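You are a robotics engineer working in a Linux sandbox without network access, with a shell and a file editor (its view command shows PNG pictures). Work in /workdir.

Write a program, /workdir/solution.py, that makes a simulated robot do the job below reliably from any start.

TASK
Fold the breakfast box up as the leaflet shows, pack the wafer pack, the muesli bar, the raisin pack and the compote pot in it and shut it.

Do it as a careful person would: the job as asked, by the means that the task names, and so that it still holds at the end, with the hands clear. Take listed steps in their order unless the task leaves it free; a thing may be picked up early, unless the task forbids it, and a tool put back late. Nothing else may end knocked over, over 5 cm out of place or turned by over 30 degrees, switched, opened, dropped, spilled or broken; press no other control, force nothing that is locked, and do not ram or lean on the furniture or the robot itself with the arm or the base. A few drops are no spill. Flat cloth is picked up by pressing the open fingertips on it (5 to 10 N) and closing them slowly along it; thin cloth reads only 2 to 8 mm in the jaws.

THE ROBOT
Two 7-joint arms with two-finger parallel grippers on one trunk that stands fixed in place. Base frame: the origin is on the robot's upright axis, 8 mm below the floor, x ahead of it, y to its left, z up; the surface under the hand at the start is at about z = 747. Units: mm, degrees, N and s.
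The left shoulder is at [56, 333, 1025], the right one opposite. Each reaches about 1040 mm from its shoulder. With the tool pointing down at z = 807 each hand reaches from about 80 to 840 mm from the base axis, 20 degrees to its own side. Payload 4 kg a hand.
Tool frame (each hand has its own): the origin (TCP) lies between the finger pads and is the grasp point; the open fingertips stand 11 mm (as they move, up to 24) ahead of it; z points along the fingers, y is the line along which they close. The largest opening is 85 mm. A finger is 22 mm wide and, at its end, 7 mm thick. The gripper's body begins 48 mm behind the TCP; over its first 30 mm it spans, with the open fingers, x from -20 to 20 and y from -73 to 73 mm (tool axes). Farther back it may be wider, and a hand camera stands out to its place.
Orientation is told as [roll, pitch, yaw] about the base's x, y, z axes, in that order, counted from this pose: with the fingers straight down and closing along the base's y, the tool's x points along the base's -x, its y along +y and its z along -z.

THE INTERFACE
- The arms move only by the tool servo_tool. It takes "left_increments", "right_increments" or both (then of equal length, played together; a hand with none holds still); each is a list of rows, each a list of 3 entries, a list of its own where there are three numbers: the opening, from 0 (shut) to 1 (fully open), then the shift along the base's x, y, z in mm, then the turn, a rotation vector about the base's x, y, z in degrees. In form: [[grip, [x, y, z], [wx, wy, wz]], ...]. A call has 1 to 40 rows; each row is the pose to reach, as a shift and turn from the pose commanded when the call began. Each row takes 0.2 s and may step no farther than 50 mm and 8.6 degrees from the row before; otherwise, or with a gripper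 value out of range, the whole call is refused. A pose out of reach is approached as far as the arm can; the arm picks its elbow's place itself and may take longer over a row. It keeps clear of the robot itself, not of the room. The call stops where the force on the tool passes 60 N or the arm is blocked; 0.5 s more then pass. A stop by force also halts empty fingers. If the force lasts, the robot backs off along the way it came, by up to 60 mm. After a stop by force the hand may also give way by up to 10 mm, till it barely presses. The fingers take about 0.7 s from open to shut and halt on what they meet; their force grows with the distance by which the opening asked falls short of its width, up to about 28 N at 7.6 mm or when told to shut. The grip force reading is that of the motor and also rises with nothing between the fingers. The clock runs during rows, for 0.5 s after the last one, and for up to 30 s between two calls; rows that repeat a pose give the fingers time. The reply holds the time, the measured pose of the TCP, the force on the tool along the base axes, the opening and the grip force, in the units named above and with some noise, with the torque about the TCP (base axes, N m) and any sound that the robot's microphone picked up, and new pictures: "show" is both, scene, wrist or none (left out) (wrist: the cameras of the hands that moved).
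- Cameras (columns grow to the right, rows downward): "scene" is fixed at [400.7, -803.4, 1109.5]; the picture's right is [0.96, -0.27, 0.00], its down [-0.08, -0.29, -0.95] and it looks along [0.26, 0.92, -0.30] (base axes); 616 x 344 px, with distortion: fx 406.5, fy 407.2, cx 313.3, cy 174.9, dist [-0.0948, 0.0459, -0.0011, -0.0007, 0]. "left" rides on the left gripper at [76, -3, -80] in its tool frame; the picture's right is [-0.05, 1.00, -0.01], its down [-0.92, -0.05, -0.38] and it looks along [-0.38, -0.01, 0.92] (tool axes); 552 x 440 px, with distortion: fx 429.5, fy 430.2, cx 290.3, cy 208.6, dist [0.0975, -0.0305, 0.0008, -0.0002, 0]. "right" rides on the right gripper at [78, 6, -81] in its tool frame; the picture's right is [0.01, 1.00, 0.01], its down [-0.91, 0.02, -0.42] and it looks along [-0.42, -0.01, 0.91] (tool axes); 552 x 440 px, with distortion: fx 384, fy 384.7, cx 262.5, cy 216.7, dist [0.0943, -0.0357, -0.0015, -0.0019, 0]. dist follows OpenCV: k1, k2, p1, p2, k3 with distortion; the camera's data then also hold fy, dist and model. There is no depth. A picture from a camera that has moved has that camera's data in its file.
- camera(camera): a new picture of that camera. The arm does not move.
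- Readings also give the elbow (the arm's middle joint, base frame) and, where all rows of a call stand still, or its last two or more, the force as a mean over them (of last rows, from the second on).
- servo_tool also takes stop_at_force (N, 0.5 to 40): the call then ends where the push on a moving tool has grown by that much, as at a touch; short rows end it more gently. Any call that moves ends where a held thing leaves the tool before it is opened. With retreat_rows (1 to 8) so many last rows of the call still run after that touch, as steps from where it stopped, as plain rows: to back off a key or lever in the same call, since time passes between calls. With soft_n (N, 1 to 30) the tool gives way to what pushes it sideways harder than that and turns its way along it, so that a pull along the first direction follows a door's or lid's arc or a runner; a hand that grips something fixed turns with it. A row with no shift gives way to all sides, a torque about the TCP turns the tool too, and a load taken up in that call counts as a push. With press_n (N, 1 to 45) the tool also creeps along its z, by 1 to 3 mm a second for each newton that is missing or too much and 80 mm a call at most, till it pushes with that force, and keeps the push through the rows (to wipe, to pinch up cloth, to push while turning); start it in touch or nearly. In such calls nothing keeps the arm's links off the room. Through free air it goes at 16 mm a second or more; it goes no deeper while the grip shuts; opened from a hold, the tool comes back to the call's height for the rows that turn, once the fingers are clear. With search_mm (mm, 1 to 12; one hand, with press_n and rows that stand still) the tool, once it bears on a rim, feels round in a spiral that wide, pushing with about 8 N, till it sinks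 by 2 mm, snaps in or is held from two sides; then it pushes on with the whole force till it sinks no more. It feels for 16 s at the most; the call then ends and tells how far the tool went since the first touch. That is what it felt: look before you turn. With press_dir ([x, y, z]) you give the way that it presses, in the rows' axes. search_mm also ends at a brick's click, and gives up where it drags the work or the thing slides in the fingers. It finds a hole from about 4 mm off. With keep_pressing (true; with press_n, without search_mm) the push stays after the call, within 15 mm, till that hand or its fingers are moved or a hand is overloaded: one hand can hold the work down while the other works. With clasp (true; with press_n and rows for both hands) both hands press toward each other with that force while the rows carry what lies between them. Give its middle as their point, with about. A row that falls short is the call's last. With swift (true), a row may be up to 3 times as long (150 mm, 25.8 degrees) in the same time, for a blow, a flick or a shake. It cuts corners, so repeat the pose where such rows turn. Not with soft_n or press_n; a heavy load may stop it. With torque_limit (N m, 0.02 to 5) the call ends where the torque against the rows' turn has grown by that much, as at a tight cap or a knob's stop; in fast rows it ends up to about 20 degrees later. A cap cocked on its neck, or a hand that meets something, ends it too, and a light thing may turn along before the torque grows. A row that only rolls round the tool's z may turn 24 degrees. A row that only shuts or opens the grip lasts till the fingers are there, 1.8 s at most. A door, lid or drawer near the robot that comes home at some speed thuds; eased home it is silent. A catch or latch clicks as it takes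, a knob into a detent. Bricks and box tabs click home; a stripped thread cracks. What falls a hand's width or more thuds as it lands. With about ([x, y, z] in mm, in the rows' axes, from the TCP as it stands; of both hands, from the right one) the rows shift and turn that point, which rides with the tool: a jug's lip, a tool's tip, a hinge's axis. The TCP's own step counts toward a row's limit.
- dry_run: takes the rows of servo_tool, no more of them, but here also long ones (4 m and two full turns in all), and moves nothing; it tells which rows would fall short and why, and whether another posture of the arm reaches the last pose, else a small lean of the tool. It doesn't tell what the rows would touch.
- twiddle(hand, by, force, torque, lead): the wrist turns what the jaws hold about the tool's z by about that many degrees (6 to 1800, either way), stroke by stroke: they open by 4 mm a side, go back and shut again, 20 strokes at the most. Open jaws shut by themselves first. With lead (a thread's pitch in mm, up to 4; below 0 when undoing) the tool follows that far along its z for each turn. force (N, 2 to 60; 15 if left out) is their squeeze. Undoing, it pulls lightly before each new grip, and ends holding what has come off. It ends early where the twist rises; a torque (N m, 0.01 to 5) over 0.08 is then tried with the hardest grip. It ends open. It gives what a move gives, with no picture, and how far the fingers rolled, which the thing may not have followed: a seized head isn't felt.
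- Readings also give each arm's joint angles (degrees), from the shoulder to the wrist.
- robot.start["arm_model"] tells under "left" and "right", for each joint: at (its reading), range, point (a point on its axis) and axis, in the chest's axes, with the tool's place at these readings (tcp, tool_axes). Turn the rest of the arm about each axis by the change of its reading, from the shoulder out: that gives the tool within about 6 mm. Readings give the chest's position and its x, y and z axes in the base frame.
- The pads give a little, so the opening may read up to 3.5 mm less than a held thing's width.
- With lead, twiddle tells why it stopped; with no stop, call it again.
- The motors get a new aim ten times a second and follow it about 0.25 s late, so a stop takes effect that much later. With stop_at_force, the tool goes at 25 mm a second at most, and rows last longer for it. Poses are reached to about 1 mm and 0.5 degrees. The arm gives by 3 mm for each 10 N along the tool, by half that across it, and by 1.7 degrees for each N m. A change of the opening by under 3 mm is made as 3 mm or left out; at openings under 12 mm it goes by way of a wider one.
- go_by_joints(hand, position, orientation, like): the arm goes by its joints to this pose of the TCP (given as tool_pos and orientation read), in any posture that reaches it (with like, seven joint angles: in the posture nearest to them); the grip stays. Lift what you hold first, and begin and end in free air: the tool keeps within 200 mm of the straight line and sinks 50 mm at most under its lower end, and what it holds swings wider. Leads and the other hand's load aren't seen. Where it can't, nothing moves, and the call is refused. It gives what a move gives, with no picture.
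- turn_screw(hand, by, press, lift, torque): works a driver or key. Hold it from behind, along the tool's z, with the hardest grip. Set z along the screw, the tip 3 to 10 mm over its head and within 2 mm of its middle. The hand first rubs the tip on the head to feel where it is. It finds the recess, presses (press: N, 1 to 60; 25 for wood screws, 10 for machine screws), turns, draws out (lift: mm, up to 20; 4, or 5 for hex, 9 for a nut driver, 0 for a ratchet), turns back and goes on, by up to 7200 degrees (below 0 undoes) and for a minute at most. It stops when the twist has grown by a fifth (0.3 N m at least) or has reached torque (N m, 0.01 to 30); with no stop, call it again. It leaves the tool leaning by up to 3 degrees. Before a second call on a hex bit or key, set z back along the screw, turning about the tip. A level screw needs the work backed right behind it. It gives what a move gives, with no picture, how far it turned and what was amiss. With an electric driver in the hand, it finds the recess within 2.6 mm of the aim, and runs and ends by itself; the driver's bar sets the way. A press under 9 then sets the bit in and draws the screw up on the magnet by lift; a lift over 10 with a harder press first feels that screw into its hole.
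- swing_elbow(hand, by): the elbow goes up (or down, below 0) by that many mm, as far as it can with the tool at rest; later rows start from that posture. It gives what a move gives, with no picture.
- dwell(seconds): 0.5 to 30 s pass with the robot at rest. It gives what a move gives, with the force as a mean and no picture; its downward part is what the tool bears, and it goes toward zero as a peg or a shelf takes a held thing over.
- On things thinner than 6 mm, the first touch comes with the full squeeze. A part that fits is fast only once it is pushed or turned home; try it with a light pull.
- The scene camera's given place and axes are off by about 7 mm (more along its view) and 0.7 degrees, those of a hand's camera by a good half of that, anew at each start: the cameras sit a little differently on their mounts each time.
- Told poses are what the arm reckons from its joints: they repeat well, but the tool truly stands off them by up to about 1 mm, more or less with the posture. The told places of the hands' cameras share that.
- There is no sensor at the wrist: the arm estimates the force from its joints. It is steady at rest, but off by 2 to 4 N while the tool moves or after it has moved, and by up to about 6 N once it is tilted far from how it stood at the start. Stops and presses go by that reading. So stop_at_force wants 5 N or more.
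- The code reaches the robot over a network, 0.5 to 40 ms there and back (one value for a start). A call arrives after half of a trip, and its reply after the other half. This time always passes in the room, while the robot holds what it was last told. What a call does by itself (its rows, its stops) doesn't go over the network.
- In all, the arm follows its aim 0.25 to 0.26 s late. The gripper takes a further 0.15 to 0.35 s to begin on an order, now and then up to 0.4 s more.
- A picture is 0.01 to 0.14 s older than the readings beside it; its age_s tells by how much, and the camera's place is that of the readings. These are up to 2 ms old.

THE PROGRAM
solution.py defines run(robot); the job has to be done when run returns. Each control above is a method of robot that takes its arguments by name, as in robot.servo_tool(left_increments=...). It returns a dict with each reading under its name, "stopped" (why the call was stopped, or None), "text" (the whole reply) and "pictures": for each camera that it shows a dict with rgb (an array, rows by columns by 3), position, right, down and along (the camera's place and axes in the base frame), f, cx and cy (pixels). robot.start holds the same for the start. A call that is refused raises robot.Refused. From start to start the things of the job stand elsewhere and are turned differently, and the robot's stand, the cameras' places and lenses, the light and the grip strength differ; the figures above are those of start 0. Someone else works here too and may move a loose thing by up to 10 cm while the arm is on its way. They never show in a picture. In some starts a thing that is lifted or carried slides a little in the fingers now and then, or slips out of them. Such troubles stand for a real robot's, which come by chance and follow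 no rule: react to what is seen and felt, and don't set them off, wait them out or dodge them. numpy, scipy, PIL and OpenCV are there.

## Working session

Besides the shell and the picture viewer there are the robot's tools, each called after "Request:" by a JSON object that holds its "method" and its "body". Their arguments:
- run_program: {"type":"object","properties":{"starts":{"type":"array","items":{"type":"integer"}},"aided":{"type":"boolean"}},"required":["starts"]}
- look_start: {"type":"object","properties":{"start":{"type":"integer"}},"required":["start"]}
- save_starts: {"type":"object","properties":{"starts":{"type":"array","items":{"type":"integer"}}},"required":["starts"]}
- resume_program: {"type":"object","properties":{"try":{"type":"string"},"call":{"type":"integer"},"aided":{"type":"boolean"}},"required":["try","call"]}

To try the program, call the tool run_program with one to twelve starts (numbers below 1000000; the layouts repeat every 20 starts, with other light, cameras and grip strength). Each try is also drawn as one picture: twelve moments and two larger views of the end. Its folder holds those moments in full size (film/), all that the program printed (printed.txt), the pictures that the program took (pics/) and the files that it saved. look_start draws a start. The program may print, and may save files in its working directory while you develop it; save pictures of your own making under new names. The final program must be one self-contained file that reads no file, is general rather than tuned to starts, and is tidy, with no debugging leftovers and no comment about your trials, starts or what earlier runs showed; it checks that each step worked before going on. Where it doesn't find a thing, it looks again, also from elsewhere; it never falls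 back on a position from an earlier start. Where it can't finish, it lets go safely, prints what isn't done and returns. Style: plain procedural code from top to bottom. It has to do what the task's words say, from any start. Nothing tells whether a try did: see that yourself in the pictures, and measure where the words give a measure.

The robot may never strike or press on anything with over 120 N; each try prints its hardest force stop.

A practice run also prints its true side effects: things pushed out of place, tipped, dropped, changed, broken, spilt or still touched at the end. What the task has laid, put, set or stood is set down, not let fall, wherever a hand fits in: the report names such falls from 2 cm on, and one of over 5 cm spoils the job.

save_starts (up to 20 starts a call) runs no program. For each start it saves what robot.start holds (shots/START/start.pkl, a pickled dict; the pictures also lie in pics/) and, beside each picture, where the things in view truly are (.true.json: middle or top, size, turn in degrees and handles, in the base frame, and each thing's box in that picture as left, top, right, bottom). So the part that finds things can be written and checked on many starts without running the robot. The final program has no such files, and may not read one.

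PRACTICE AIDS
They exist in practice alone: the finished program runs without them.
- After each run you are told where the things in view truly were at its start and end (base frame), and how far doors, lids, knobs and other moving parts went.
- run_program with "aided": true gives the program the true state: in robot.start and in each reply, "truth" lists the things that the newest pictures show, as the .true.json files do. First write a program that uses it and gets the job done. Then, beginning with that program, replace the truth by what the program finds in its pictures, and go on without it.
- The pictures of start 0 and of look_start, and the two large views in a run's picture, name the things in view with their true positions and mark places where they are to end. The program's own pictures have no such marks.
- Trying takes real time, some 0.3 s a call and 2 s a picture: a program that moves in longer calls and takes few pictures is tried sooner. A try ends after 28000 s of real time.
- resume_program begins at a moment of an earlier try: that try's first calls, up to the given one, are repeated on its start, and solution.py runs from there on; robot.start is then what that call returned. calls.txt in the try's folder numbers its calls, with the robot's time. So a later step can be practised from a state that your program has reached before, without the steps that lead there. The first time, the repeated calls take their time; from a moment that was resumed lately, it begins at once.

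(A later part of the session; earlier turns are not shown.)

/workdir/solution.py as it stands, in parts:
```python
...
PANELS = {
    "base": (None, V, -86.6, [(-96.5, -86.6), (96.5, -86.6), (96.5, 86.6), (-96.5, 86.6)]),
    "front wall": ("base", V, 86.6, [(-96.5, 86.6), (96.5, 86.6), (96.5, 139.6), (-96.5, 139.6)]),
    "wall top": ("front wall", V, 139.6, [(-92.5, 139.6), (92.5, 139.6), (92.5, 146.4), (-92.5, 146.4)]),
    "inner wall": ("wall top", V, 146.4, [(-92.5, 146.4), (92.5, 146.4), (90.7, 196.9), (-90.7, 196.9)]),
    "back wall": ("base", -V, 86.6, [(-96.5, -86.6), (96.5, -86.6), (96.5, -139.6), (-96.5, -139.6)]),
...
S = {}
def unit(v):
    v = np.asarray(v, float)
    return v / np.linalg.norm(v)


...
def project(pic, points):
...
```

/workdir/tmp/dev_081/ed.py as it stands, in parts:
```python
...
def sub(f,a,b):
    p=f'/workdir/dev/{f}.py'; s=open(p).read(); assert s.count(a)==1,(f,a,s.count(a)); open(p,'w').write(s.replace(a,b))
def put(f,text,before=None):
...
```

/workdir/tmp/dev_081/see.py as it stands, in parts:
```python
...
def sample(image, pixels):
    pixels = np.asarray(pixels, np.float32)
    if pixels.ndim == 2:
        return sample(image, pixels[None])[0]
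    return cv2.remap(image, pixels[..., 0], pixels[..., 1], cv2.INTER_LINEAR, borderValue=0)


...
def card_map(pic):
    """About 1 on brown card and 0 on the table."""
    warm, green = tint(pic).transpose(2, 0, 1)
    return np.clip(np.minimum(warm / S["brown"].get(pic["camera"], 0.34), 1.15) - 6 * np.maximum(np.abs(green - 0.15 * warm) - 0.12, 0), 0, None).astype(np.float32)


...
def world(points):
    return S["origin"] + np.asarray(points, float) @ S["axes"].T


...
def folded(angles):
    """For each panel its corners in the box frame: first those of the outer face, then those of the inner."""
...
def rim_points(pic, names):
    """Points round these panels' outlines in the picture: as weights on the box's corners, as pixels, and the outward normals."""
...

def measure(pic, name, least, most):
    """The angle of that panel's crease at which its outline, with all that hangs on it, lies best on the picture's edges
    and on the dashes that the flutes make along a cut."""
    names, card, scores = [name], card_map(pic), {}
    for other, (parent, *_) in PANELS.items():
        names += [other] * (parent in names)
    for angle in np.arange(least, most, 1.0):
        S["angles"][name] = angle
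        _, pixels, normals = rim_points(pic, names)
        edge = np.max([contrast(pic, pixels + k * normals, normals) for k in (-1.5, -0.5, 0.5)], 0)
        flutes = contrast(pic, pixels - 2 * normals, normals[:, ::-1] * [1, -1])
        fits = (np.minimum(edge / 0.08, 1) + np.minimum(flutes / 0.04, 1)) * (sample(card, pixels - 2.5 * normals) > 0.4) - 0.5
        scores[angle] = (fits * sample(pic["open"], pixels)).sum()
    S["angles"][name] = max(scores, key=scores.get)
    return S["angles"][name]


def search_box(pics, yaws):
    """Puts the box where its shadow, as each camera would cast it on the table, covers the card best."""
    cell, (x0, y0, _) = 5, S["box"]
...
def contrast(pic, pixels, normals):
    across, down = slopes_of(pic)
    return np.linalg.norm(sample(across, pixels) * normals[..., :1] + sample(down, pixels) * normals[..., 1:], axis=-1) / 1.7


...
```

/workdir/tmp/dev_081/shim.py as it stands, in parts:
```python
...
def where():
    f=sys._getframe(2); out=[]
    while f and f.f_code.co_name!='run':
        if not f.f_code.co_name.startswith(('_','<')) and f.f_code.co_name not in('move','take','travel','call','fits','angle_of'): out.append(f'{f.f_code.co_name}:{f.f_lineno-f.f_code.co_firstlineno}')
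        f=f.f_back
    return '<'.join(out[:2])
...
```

```bash
cd /workdir && cat dev/ed.py | head -30; python3 - <<'E'
import sys; sys.path.insert(0,'/workdir/dev')
s=open('dev/see.py').read()
old=s[s.index('def measure('):]
old=old[:old.index('\n\n\n')]
new='''def measure(pic, name, least, most):
    """The angle of that panel's crease at which its outline, with all that hangs on it, lies best on the picture's edges
    and on the dashes that the flutes make along a cut. The crease's own line counts for little: it shows at any angle."""
    names, card, scores = [name], card_map(pic), {}
    for other, (parent, *_) in PANELS.items():
        names += [other] * (parent in names)
    _, out, place, outline = PANELS[name]
    corners = world(folded(S["angles"])[name]).reshape(2, -1, 3).mean(0)
    first, last = project(pic, corners[np.isclose(np.array(outline) @ out[:2], place)])
    across = unit(last - first)[::-1] * [1, -1]
    for angle in np.arange(least, most, 1.0):
        S["angles"][name] = angle
        _, pixels, normals = rim_points(pic, names)
        edge = np.max([contrast(pic, pixels + k * normals, normals) for k in (-1.5, -0.5, 0.5)], 0)
        flutes = contrast(pic, pixels - 2 * normals, normals[:, ::-1] * [1, -1])
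        fits = (np.minimum(edge / 0.08, 1) + np.minimum(flutes / 0.04, 1)) * (sample(card, pixels - 2.5 * normals) > 0.4) - 0.5
        scores[angle] = (fits * sample(pic["open"], pixels)) @ np.where(np.abs((pixels - first) @ across) > 5, 1, 0.1)
    S["angles"][name] = max(scores, key=scores.get)
    return S["angles"][name]'''
open('dev/see.py','w').write(s.replace(old,new))
E
./M --final && python3 - <<'E'
import numpy as np, solution as s
for n,(p,out,place,o) in s.PANELS.items(): print(n,np.isclose(np.array(o)@out[:2],place).sum(),end='; ')
E
sed -n 1040,1640p solution.py
```

```text
import re
def sub(f,a,b):
    p=f'/workdir/dev/{f}.py'; s=open(p).read(); assert s.count(a)==1,(f,a,s.count(a)); open(p,'w').write(s.replace(a,b))
def put(f,text,before=None):
    """replace (or insert before) whole top-level functions"""
    p=f'/workdir/dev/{f}.py'; s=open(p).read()
    for part in re.split(r'\n\n\n(?=def )',text.strip('\n')):
        name=re.match(r'def (\w+)',part).group(1)
        m=re.search(r'^def '+name+r'\(.*?(?=\n\n\n|\n?\Z)',s,re.S|re.M)
        if m: s=s[:m.start()]+part+s[m.end():]
        elif before: i=s.index('def '+before+'('); s=s[:i]+part+'\n\n\n'+s[i:]
        else: s=s.rstrip('\n')+'\n\n\n'+part+'\n'
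    open(p,'w').write(s)
def drop(f,name):
    p=f'/workdir/dev/{f}.py'; s=open(p).read(); s,n=re.subn(r'^def '+name+r'\(.*?(\n\n\n|\n?\Z)','',s,1,re.S|re.M); assert n; open(p,'w').write(s)
base 2; front wall 2; wall top 2; inner wall 2; back wall 2; lid 2; flap 2; far side 2; far tab 2; far wing 2; far front ear 2; far back ear 2; near side 2; near tab 2; near wing 2; near front ear 2; near back ear 2;             return
    raise RuntimeError("the food round the box couldn't be moved out of the way")


def slide_blank():
    """Both hands press their fingertips on the blank, as far apart as they can reach, and draw it to the work place."""
    def spot(end, v, w):
        return corner_at([0, v, w], 0 * V, lean(8 * end) + 0.15 * U)

    def spots(w):
        return {S[ENDS[end]]: spot(end, apart[end], w) for end in ENDS}

    for attempt in range(6):
        look_at_box(-1, -130)
        here, miss = S["box"], S["box"] - S["goal"]
        miss[2] = (miss[2] + 180) % 360 - 180
        if np.linalg.norm(miss[:2]) < 10 + 3 * attempt and abs(miss[2]) < 2 + attempt:
            return
        apart = {end: next((v for v in places if in_reach(S[ENDS[end]], spot(end, v, 110))), -80 + 90 * end)
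                 for end, places in ((1, (165, 110, 50)), (-1, (-320, -270, -210)))}
        for hand, pose in spots(14).items():
            travel(hand, pose, 120)
        first, ways = spots(2.5), {h: [] for h in HANDS}
        move({h: pushing(h, first[h], -28 * W) for h in HANDS}, step=5)
        for box in np.linspace(here, here - miss, 9)[1:]:
            set_box(*box)
            for hand, pose in spots(2.5).items():
                ways[hand].append(pushing(hand, pose, 12 * unit(pose[0] - first[hand][0]) - 28 * W))
        move(ways, step=10, turn=3)
        move({h: [spots(4)[h], spots(14)[h], spots(110)[h]] for h in HANDS})
    raise RuntimeError("the box couldn't be drawn into reach")


# ---------------------------------------------------------------- folding

def look_at_box(end, v, *crease):
    """The hand of that end looks at the box about v, and the box frame is set anew. Gives the picture.
    crease: a panel that was just bent, with the least and the most angle that it may stand at."""
    hand = S[ENDS[end]]

    def fits():
        for searches in ((14, 6), (6, 3)):
            if crease:
                measure(pic, *crease)
            elif "base" in S["angles"]:
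                measure(pic, "base", 0, angles["base"] + 8)
            share = fit_box([pic], searches=searches)
        return share > 0.6 - 0.05 * attempt

    if "far side" in S["angles"] and "far side" not in S["locked"]:
        S["angles"]["far side"] = min(S["angles"]["far side"], 76)  # seen edge-on, its sag would pass for a shift of the box
    for attempt in range(5):
        z = lean(end * (20, 8)[attempt % 2]) + 0.15 * U
        travel(hand, looking(hand, world([0, v, 20]), 400 + 25 * attempt, tips_at([0, 0, 0], z)[1]), 130)
        pic, box, angles = take(hand), S["box"], dict(S["angles"])
        if fits():
            return pic
        set_box(*box)
        S["angles"] = dict(angles)
        search_box([pic], box[2] + np.arange(-45, 46, 3))
        if np.linalg.norm(S["box"][:2] - box[:2]) > 200 or not fits():
            set_box(*box)
            S["angles"] = angles
    raise RuntimeError("the box was lost from sight")


def angle_of(name, least, most, end, v):
    look_at_box(end, v, name, least, most)
    return S["angles"][name]


def on_lid(angle):
    return tips_at(-86.6 * V + rot(U, -angle) @ [0, -113.4, 12], lean(20))


def rock_back():
    """The front hand presses the raised lid down to the table; the light tray tips up as it goes."""
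    travel(S["front"], on_lid(78), 150)
    move({S["front"]: [on_lid(a) for a in np.linspace(65, 0, 6)]}, step=10)
    S["angles"].update({"base": 44, "back wall": 0, "lid": 0})


def hold(end, v, force, tilt=25):
    """The hand of that end pins the card to the table at v; the other hand then sees where it lies."""
    hand, z = S[ENDS[end]], lean(end * tilt)
    for _ in range(3):
        if v < -140:
            rock_back()
        spot, above = world([0, v, 0]), tips_at([0, v, 12], z)
        travel(hand, above, 130, step=30)
        pressed = forced(hand, tips_at([0, v, 2.5], z), -force * W)
        S["pinning"], S["hold"] = (hand, pressed, above), (end, v, force, tilt)
        stopped = move({hand: [tips_at([0, v, 3], z), pressed]}, step=8)["stopped"]
        move({hand: S["cmd"][hand]}, hold=3, press_n=force, press_dir=[0, 0, -1], keep_pressing=True)
        look_at_box(-end, v - 60 * end)
        if not stopped and np.linalg.norm(world([0, v, 0]) - spot) < 10:
            return
        lift_off(120)
        look_at_box(-end, v - 60 * end)
    raise RuntimeError("the box couldn't be held down")


def lift_off(by):
    hand, pressed, above = S.pop("pinning")
    S["cmd"][hand] = pressed
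    move({hand: raised(above, 8)}, step=15)
    true_up(hand)
    if by > 50 and "base" in S["angles"]:
        move({hand: [on_lid(a) for a in np.linspace(13, 65, 5)]}, step=10)
        S["angles"].update({"base": 31, "back wall": 31, "lid": 13})
    else:
        move({hand: raised(above, by)})


def keep_hold():
    """Pins the card anew if the holding hand has been knocked off it."""
    if S["last"][S["pinning"][0] + "_contact_force"][2] < 15:
        lift_off(110)
        look_at_box(*S["hold"][:2])
        hold(*S["hold"])


def unhold(end, v):
    lift_off(110)
    look_at_box(end, v + 60 * end)


def mind_table_edge(point, margin):
    """The fingers can't get hold of a cut edge that lies just inside the table's edge; so the pinning hand first shifts the box."""
    lip = (world(point) - S["edge"][0]) @ S["edge"][1] - 4
    if abs(lip) < margin:
        end, v, _, tilt = S["hold"]
        hand, by = S[ENDS[end]], np.copysign(margin + 4, lip) - lip
        way = (0, 2.5, -20 * W), (by, 2.5, np.copysign(8, by) * U - 20 * W), (by, 2.5, -20 * W), (by, 12, 0 * W)
        lift_off(8)
        move({hand: [forced(hand, tips_at([u, v, w], lean(end * tilt)), force) for u, w, force in way]}, step=4)
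        set_box(*(S["box"] + by * S["axes"] @ U))
        hold(*S["hold"])


def raise_edge(hand, hinge, out, along, radius, x, push, lift, rest=0.0, shut=True):
    """Lifts a flat panel by its cut edge: two fingertips press on that edge and step down it in turn as it rises."""
    def at(finger, angle, below, n, up, rise, ahead, opening=36, off=0):
        closing = unit(along * 42 + W * rise - out * ahead)
        facing = unit((out - closing * (out @ closing)) * [1, 1, 0])
        facing = unit(facing - closing * (facing @ closing))
        z = np.cross(closing, facing)
        edge = hinge + (radius + off) * np.cos(np.radians(angle)) * out + (radius * np.sin(np.radians(angle)) - below) * W
        middle = edge + 21 * finger * along + 11 * facing - closing * finger * (opening / 2 + 3)
        return forced(hand, tips_at(middle, -z * np.sign(z[2]), facing * np.sign(facing @ x), opening), up * W - n * out)

    step = np.degrees(np.arcsin(7 / radius))
    if rest < step:
        travel(hand, at(1, 0, -8, 0, 0, -1, 5, off=10), 115, step=30)
        move({hand: [at(1, 0, 0, 0, -3, -1, 5, off=8), at(1, 0, 0.5, 0, -4, -1, 5), at(1, 0, 0.5, push, -4, -1, 5)]}, step=5)
        move({hand: [at(1, step, 0, push, lift / 2, 7, 5), at(1, step, 0, push, lift / 2, 7, 0),
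                     at(-1, step, 7, 0.8 * push, lift / 2, 7, -5)]}, step=4, turn=3)
    else:
        travel(hand, at(-1, min(rest, 40), 7, 0, 0, 7, -5, off=20), 115, step=30)
    arc = [(a, k) for a, k in ((14, 1), (22, 1), (30, 0.7), (38, 0.35), (47, 0)) if a > min(rest, 40)]
    move({hand: [at(-1, a, 7, 0.7 * push, lift, 7 * k, -5 * k, 36 * k if shut else 36) for a, k in arc]}, step=radius / 7)


def crease(end, name, middle, along, x, wanted, seconds):
    """Raises a panel and bends it on so far that it springs back to about the wanted angle."""
    hand, (_, out, place, outline) = S[ENDS[end]], PANELS[name]
    radius = (np.array(outline) @ out[:2]).max() - place
    hinge, top, rest = out * place + middle, wanted / 0.72 + 31, 0.0

    def at(angle, force, r=radius - 10):
        turn = rot(np.cross(out, W), angle)
        point = hinge - 34 * along + 1.5 * W + turn @ (r * out - 1.5 * W)
        return forced(hand, corner_at(point, -out, 0.17 * along - W, x), force * turn @ W)

    for attempt in range(4):
        keep_hold()
        if rest < 8:
            mind_table_edge(hinge + radius * out + 21 * along, 8 + 4 * attempt)
        raise_edge(hand, hinge, out, along, radius, x, 15, 3, rest)
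        move({hand: [at(a, 6) for a in np.linspace(60, top, 6)]}, step=12)
        wait(seconds)
        clear = at(0.4 * top, 0, radius + 5)
        move({hand: [at(a, 0) for a in np.linspace(top - 20, 0.5 * top, 4)] + [clear, raised(clear, 50)]}, step=20)
        S["angles"].update({ear: -13 for ear, (parent, *_) in PANELS.items() if parent == name})
        rest = angle_of(name, 0, wanted + 14, end, hinge[1] + 45 * end)
        if rest > wanted - 8:
            return
        top += min(wanted - rest, 8) * (rest > wanted / 2)
    raise RuntimeError(f"the {name} of the box wouldn't stay up")


def fold_ear(end, side):
    """The finger starts low and rises as it goes round: the side wall mustn't tip in, or the ear's corner jams on the floor."""
    hand, name, z = S[ENDS[end]], f"{SIDES[side]} {ENDS[end]} ear", lean(8 * end)
    furthest = 155 if end > 0 else 167  # a back ear that springs out past square holds the back wall down

    def at(angle, gap=0):
        turn = rot(np.cross(side * U, W), 90) @ rot(np.cross(end * V, W), angle)
        face, hinge = turn @ W, [side * 97, end * 83.2, np.interp(angle, [0, 90], [11, 27])]
        point = hinge + turn @ (np.interp(angle, [50, 100], [48, 40]) * end * V)
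        return tips_at(point - face * (1.5 + gap + 11 * abs(face[0]) + 10 * abs(face[1])), z)

    for _ in range(3):
        keep_hold()
        travel(hand, at(-60, 8), 120, step=30)
        if move({hand: [at(a) for a in np.linspace(-45, furthest, 14)]}, step=15, stop_at_force=16)["stopped"]:
            move({hand: [at(10, 8), raised(at(10, 8), 75)]}, step=20)
        else:
            wait(3)
            move({hand: [at(135), at(110, 8), raised(at(110, 8), 65)]}, step=20)
        if angle_of(name, -30, 110, end, 60 * end) > 65:
            S["locked"].append(name)
            return
    raise RuntimeError(f"the {name} of the box wouldn't stay in")


def fold_sides_and_ears():
    hold(-1, -15, 42)
    crease(1, "far side", 6 * V, -V, U, 88, 4)
    unhold(-1, -15)
    hold(1, 15, 42)
    crease(-1, "near side", -6 * V, V, U, 88, 4)
    lift_off(8)
    hold(1, 45, 35)
    fold_ear(-1, 1)
    fold_ear(-1, -1)
    unhold(1, 45)
    hold(-1, -68, 38, 32)
    fold_ear(1, -1)
    fold_ear(1, 1)


def right_sides():
    hand = S["front"]
    for side in SIDES:
        way = [forced(hand, corner_at([side * u, 55, w], -side * U, lean(10)), -side * n * U)
               for u, w, n in ((120, 40, 0), (97, 40, 4), (110, 42, 0), (110, 95, 0))]
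        travel(hand, way[0], 125, step=30)
        move({hand: way[1:] + [tips_at([0, 110, 100], lean(10))]})


def raise_front_wall():
    """Bends the front wall up against the ears; it springs about half way back."""
    hand, rest = S["front"], 0.0

    def at(angle, radius):
        return corner_at(86.6 * V + rot(U, angle) @ (radius * V), -V, x=V, opening=36)

    for _ in range(4):
        keep_hold()
        raise_edge(hand, 86.6 * V, V, U, 109.7, V, 12, 1.5, rest, shut=False)
        move({hand: [at(54, 100), at(68, 96), at(84, 92), at(99, 92)]}, step=15, hold=2)
        move({hand: [at(84, 92), at(60, 98), at(36, 150)]}, step=20)
        rest = angle_of("front wall", 0, 60, 1, 50)
        if rest > 30:
            return
    raise RuntimeError("the front wall couldn't be raised")


def roll_front_wall():
    """Creases the wall's top in the fork of the fingers, stands the wall up, rolls it over the ears and pinches the tabs home."""
    hand = S["front"]

    def outer(v, w, tilt, opening, force=(0, 0, 0)):
        return jaws_at(1, v, w, tilt, opening, force, finger=1)

    def behind_wall(angle, tilt, opening):
        turn = rot(U, angle)
        return outer(*([0, 86.6, 1.5] + turn @ [0, 47, 0] + 1.5 * turn[2, 1] * V)[1:], tilt, opening, 5 * turn @ W)

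    def astride(radius, opening):
        return jaws_at(1, *(86.6 * V + rot(U, S["angles"]["front wall"]) @ (radius * V))[1:], 40, opening)

    travel(hand, astride(135, 50), 150)
    move({hand: [astride(90, 50), astride(52, 30), outer(128.5, 30.5, 40, 6)]}, step=12, hold=3)
    move({hand: [jaws_at(1, 131, 28, 20, 6), jaws_at(1, 135, 24, 0, 6), jaws_at(1, 138, 14, -40, 6, (0, 2, -6))]}, step=15)
    wait(3)
    move({hand: [jaws_at(1, 140, 26, 15, 6), jaws_at(1, 146, 28, 25, 45), outer(150, 10, 45, 85)]}, step=15)
    move({hand: [behind_wall(a, tilt, 85) for a, tilt in ((10, 45), (30, 52), (50, 60), (70, 66), (88, 66))]}, step=12)
    move({hand: [behind_wall(89, 68, opening) for opening in range(82, 45, -4)]}, hold=1)
    move({hand: [outer(89, 47, 40, 47, (0, -2, -3)), outer(89, 45, 15, 46, -8 * W), outer(89, 42, 0, 44, -8 * W)]}, turn=5)
    for w, opening in ((29, 37), (22, 26), (3, 27)):
        move({hand: outer(88.5, w, 0, opening, -opening / 6 * W)}, step=4, hold=1)
    move({hand: [outer(88.5, 3, 0, 18, -4 * W), jaws_at(1, 83.2, 3, 0, 0, -4 * W)]}, step=3, hold=2)
    for w, push in ((3, 9), (10, 9), (12, 16), (12, 22)):  # tabs that drag on the floor come free as the hand eases up
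        pinched = move({hand: jaws_at(1, 83.2, w, 0, 0, (0, push, -6))}, step=2, hold=4)[hand + "_opening"]
        if pinched < 11:
            break
    move({hand: [jaws_at(1, 83.2, 3, 0, 0), jaws_at(1, 83.2, 8, 0, 30)]}, hold=4)
    move({hand: [jaws_at(1, 83.2, 75, 0, 30), jaws_at(1, 82, 70, 0, 0)]}, hold=3)
    move({hand: [jaws_at(1, 82, 57, 0, 0), jaws_at(1, 82, 56, 0, 0, -20 * W)]}, step=4)
    move({hand: jaws_at(1, 82, 110, 0, 0)})
    if not 6 < pinched < 12:
        raise RuntimeError("the front wall's tabs didn't go into their slots")
    for name in ("front wall", "wall top", "inner wall", "far side", "near side", "far front ear", "near front ear"):
        S["angles"][name] = 89.7
        S["locked"].append(name)


def fold_front_wall():
    right_sides()
    raise_front_wall()
    roll_front_wall()
    look_at_box(1, 40)
    unhold(-1, -68)


def on_front_wall(tilt, opening, w=36):
    """The jaws astride the front wall, with the box rocked back by tilt or, below 0, tipped forward."""
    pivot = -87 * np.sign(tilt) * V
    return jaws_at(1, *(pivot + rot(U, tilt) @ ([0, 83, w] - pivot))[1:], -tilt, opening)


def take_front_wall():
    hand = S["front"]
    for _ in range(3):
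        tilt = S["angles"].get("base", 0)
        travel(hand, on_front_wall(tilt, 36, 80), 130)
        if 6 < move({hand: [on_front_wall(tilt, 36), on_front_wall(tilt, 0)]}, step=15, hold=4)[hand + "_opening"] < 13:
            return
        leave_front_wall()
        look_at_box(1, -40)
    raise RuntimeError("the front wall couldn't be grasped")


def leave_front_wall():
    pose = S["cmd"][S["front"]]
    move({S["front"]: raised(pose, 0, 30)}, hold=4)
    move({S["front"]: raised(pose, 75, 30)})


def tilt_box(start, goal):
    move({S["front"]: [on_front_wall(tilt, 0) for tilt in np.linspace(start, goal, 5)[1:]]}, step=12)


def bending(angle, force=(0, 6, -2)):
    """The back hand with one finger behind the upright back wall and the other behind the lid, which it bends over by that angle."""
    above = 16.5 + 1.5 * np.tan(np.radians(angle / 2))
    return jaws_at(-1, -88.1, 38, 90 - angle + np.degrees(np.arcsin(above * np.sin(np.radians(angle)) / 80)), 80, force, finger=1)


def push_back_wall_up():
    """Gets under the lid while the front hand tips the box; then stands the back wall up with one finger, while the other bears the lid."""
    hand = S["back"]
    far, bend = (187, 24) if "flap" in S["locked"] else (232, 36)  # bent any farther, the flap would meet the front hand
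    tilt_box(0, -15)
    move({hand: [jaws_at(-1, -395, 150, 60, 0), jaws_at(-1, -370, 35, 68, 0), jaws_at(-1, -83 - far, 35, 68, 0)]}, step=25)
    tilt_box(-15, 0)
    arc = (18, far), (32, far - 2), (45, far - 27), (55, 150)
    move({hand: [jaws_at(-1, *(-86.6 * V - rot(U, -a) @ (r * V))[1:], 68, 0) for a, r in arc]}, step=20)
    move({hand: [jaws_at(-1, v, w, 72, 80, n * V, finger=1) for v, w, n in ((-160, 24, 0), (-128, 24, 0), (-88.1, 38, 6))]}, step=8)
    move({hand: bending(bend)}, turn=4)
    wait(5)
    move({hand: [jaws_at(-1, -150, 38, 72, 80, finger=1), jaws_at(-1, -260, 38, 72, 40, finger=1)]}, step=20)
    move({hand: [jaws_at(-1, -330, 70, 65, 40), jaws_at(-1, -360, 270, 30, 85)]})


def lid_is_up():
    S["locked"] = [name for name in S["locked"] if name not in ("back wall", "lid")]
    S["angles"].update({"back wall": 40, "lid": 20})
    angle = angle_of("back wall", 0, 70, 1, -40)
    S["locked"] += ["back wall", "lid"]
    return angle > 15 and angle + S["angles"]["lid"] > 35


def raise_lid():
    for _ in range(3):
        take_front_wall()
        look_at_box(-1, -60)
        push_back_wall_up()
        leave_front_wall()
        if lid_is_up():
            return
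    raise RuntimeError("the lid wouldn't stay up")


def stand_on_base():
    for _ in range(4):
        if S["angles"]["base"] < 12:
            del S["angles"]["base"]
            return
        take_front_wall()
        tilt_box(S["angles"]["base"], 0)
        leave_front_wall()
        look_at_box(1, -40)
    raise RuntimeError("the box wouldn't stand on its base")


def fold_wings_and_flap():
    """Rocks the box back onto its lid, so that the table backs these folds, and afterward stands it on its base again."""
    hold(1, -200, 42, 20)
    crease(-1, "flap", 0 * U, U, -V, 50, 0.5)
    for side in SIDES.values():
        crease(-1, side + " wing", -236 * V, V, U, 96, 4)
    S["locked"] += ["flap", "far wing", "near wing"]
    stand_back(S["back"])
    unhold(1, -100)
    stand_on_base()
    if not lid_is_up():
        raise_lid()


# ---------------------------------------------------------------- packing and shutting

def see_packed(name):
    """The food's corners in the box frame, as the front hand sees them; None if it isn't in the box where it was put."""
    pic = look_at_box(1, 0)
    place, fit = fit_food([pic], name, S["food"][name], 30, FLOOR)
    if fit < 0.6 or np.abs(in_box([*place[:2], 0])[:2]).max() > 85:
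        return None
    S["food"][name] = place
    return in_box(food_corners(name, place))


def shove(name, side):
    """Pushes a long pack toward that side wall, leaving room for the lid's wing. Gives how far from the middle it then begins."""
    hand, width = S["front"], S["food"][name][4]
    for attempt in range(5):
        corners = see_packed(name)
        if corners is None:
            break
        inner, v = (corners[:, 0] * side).min(), corners[:, 1].mean()
        if inner > 73 - width - attempt:
            return inner
        way = [corner_at([side * u, v, w], side * U, opening=40) for u, w in ((inner - 6, 9), (79 - width, 9), (74 - width, 10), (74 - width, 70))]
        travel(hand, way[0], 120, step=30)
        move({hand: way[1:3]}, step=6)
        move({hand: way[3]})
        S["food"][name][:2] = world([side * (76 - width / 2), v, 0])[:2]
    raise RuntimeError(f"the {name} couldn't be pushed aside in the box")


def draw_box_to(place):
    look_at_box(1, 0)
    take_front_wall()
    set_box(*place)
    move({S["front"]: jaws_at(1, 83, 36, 0, 0)}, step=8, turn=2)
    leave_front_wall()
    look_at_box(1, 0)
    stand_back(S["front"])


def draw_aside(name):
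    """Draws a food a little way off what it lies against, with the fingers open and the hand leaning. False if they don't fit."""
    hand, pose = choose_grasp(name, False, (8, -8, 16, -16))
    if hand is None:
        return False
    pass_over(hand, raised(pose, 70))
    move({hand: pose}, step=5, stop_at_force=6)
    tcp, axes, opening = S["cmd"][hand]
    away = unit(axes[:, 1] * [1, 1, 0] * -axes[2, 1])
    move({hand: [(tcp + k * away + w * W, axes, opening) for k, w in ((28, 0), (24, 0), (24, 70))]}, step=8)
    find_food(name)
    return True


def fetch(name):
    """Brings a food to where the fingers can take it upright; if need be, the box is drawn off it meanwhile. False if it can't be got at."""
    home, (u, v, _) = S["box"], in_box([*S["food"][name][:2], 0])
    away = S["axes"] @ (-20 * np.sign(u) * U if abs(v) < 87 else -50 * np.sign(v) * V)
    freed = park(name) or draw_aside(name)
    if not freed and max(abs(u), abs(v)) > 90:
        for k in range(1, 5):
            if not freed:
                draw_box_to(home + k * away)
                freed = park(name)
        draw_box_to(home)
    look_at_box(1, 0)
    return freed


def pack(name, u, face, along):
    """Sets the food in the box at u, its length that way, and its outer face at v = face (0: in the middle)."""
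    for attempt in range(9):
        stand_back(*HANDS)
        taken = pick_up(name, True)
        if taken is None:
            if fetch(name):
                continue
            break
        hand, grasp = taken
        goal, x = [u, face - np.sign(face) * S["food"][name][4] / 2, 0], S["axes"] @ along
        stands = set_down(name, hand, grasp, world(goal), np.degrees(np.arctan2(x[1], x[0])), FLOOR)
        put_by(hand)
        stand_back(hand)
        corners = see_packed(name)
        if corners is None:
            lid_is_up()
            find_food(name)
        elif stands and np.linalg.norm((corners.mean(0) - goal)[:2]) < 14 + attempt:
            return
    if see_packed(name) is None:
        raise RuntimeError(f"the {name} couldn't be set in the box")


def pack_food():
    """The long packs go along the side walls, and the small things in the lane between them."""
    for name, side in ((WAFERS, -1), (BAR, 1)):
        pack(name, side * (53 - S["food"][name][4] / 2), 0, V)
        shove(name, side)
    lane = (shove(BAR, 1) - shove(WAFERS, -1)) / 2
    pack(RAISINS, lane, -69, U)
    pack(POT, lane, 44, U)
    for name in FOOD:
        if see_packed(name) is None:
            raise RuntimeError(f"the {name} isn't to be seen in the box")


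def tuck_lid_in():
    """The back hand bends the lid over between its two fingers, while the front hand steadies the box and then tucks the flap in.
    Tells whether the lid was felt to go right down."""
    front, back = S["front"], S["back"]

    def finger(v, w, force=(0, 0, 0)):
        return forced(front, corner_at([0, v, w], -V, lean(42)), force)

    move({front: [finger(110, 100), finger(100, 30), finger(88.6, 30)]})
    move({back: [jaws_at(-1, -340, 250, 30, 80), jaws_at(-1, -330, 80, 65, 80), jaws_at(-1, -260, 38, 72, 80, finger=1)]})
    move({back: jaws_at(-1, -125, 38, 72, 80, finger=1)}, step=20)
    move({back: jaws_at(-1, -88.1, 38, 72, 80, 6 * V, finger=1)}, step=8)
    move({back: [bending(a) for a in (30, 45, 60)]}, turn=4)
    move({front: [finger(115, 40), finger(115, 125), finger(88, 118)]}, step=20)
    move({front: [finger(82, 100, -2 * V), finger(76, 84, -4 * V), finger(67, 72, -6 * V)], back: [bending(a) for a in (62, 66, 70)]}, step=6)
    move({front: finger(71, 59, -7 * V), back: bending(79, (0, 7, -6))}, step=4)
    move({front: [finger(90, 62), finger(95, 105), finger(55, 105)]}, step=15)
    move({front: finger(62, 56, -8 * W), back: bending(88)}, step=6)
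    short = told_pose(wait(5), front)[0][2] - finger(62, 56)[0][2]
    move({front: finger(70, 120), back: jaws_at(-1, -130, 100, 14, 80, finger=1)}, step=10)
    stand_back(back)
    return short < 2


def stands_out(pic):
    """The share of a strip round the box's outline that shows card, where it has the table behind it."""
    mask = draw_solids(pic["light"].shape, [project(pic, world(c)) for c in folded(S["angles"]).values()])
    strip = (cv2.dilate(mask, np.ones((19, 19))) - cv2.dilate(mask, np.ones((9, 9)))) * pic["open"] > 0.9
    counted = over_table(pic, np.argwhere(strip)[:, ::-1])
    return (card_map(pic)[strip][counted] > 0.6).sum() / max(counted.sum(), 1)


def is_shut():
    """Whether no card shows past the outline of a shut box, seen from the front and from the back."""
    S["angles"].update({"back wall": 88, "lid": 92, "flap": 88, "far back ear": 90, "near back ear": 90})
    S["locked"] = list(PANELS)
    pic = look_at_box(1, 0)
    stand_back(S["front"])
    return max(stands_out(pic), stands_out(look_from_behind(0, 50))) < 0.04


def shut_lid():
    if not lid_is_up():
        raise_lid()
    for _ in range(4):
        pressed_home = tuck_lid_in()
        wait(10)
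        if is_shut() and pressed_home:
            return
    raise RuntimeError("the lid wouldn't stay shut")


# ---------------------------------------------------------------- the job

STEPS = [
    (survey, "finding the box and the food"),
    (make_room, "making room"),
    (slide_blank, "drawing the box into reach"),
    (fold_sides_and_ears, "folding the sides and their ears"),
    (fold_front_wall, "folding and locking the front wall"),
    (raise_lid, "raising the back wall and the lid"),
    (fold_wings_and_flap, "folding the lid's wings and flap"),
    (pack_food, "packing the food"),
    (shut_lid, "shutting the box"),
]


def let_go():
    if S["held"]:
        put_by(S["held"])
    if "pinning" in S:
        lift_off(110)
    for hand in HANDS:
        release(hand)
    stand_back(*HANDS)


def run(robot):
    begin(robot)
    for number, (step, _) in enumerate(STEPS):
        try:
            step()
        except (RuntimeError, robot.Refused) as trouble:
            print(f"Stopped: {trouble}. Not done: {', '.join(what for _, what in STEPS[number:])}.")
            let_go()
            return
    print("The box is folded, packed and shut.")
```

```bash
cd /workdir && cp solution.py tmp/final_092.py && md5sum solution.py && python3 -m pyflakes solution.py 2>&1 | head; df -h /workdir | tail -1
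```

```text
c3ef2ff6759d95bfb9a5cf52c1cb8d01  solution.py
python3.13: No module named pyflakes
/dev/vda        252G  9.2G   72G  12% /
```

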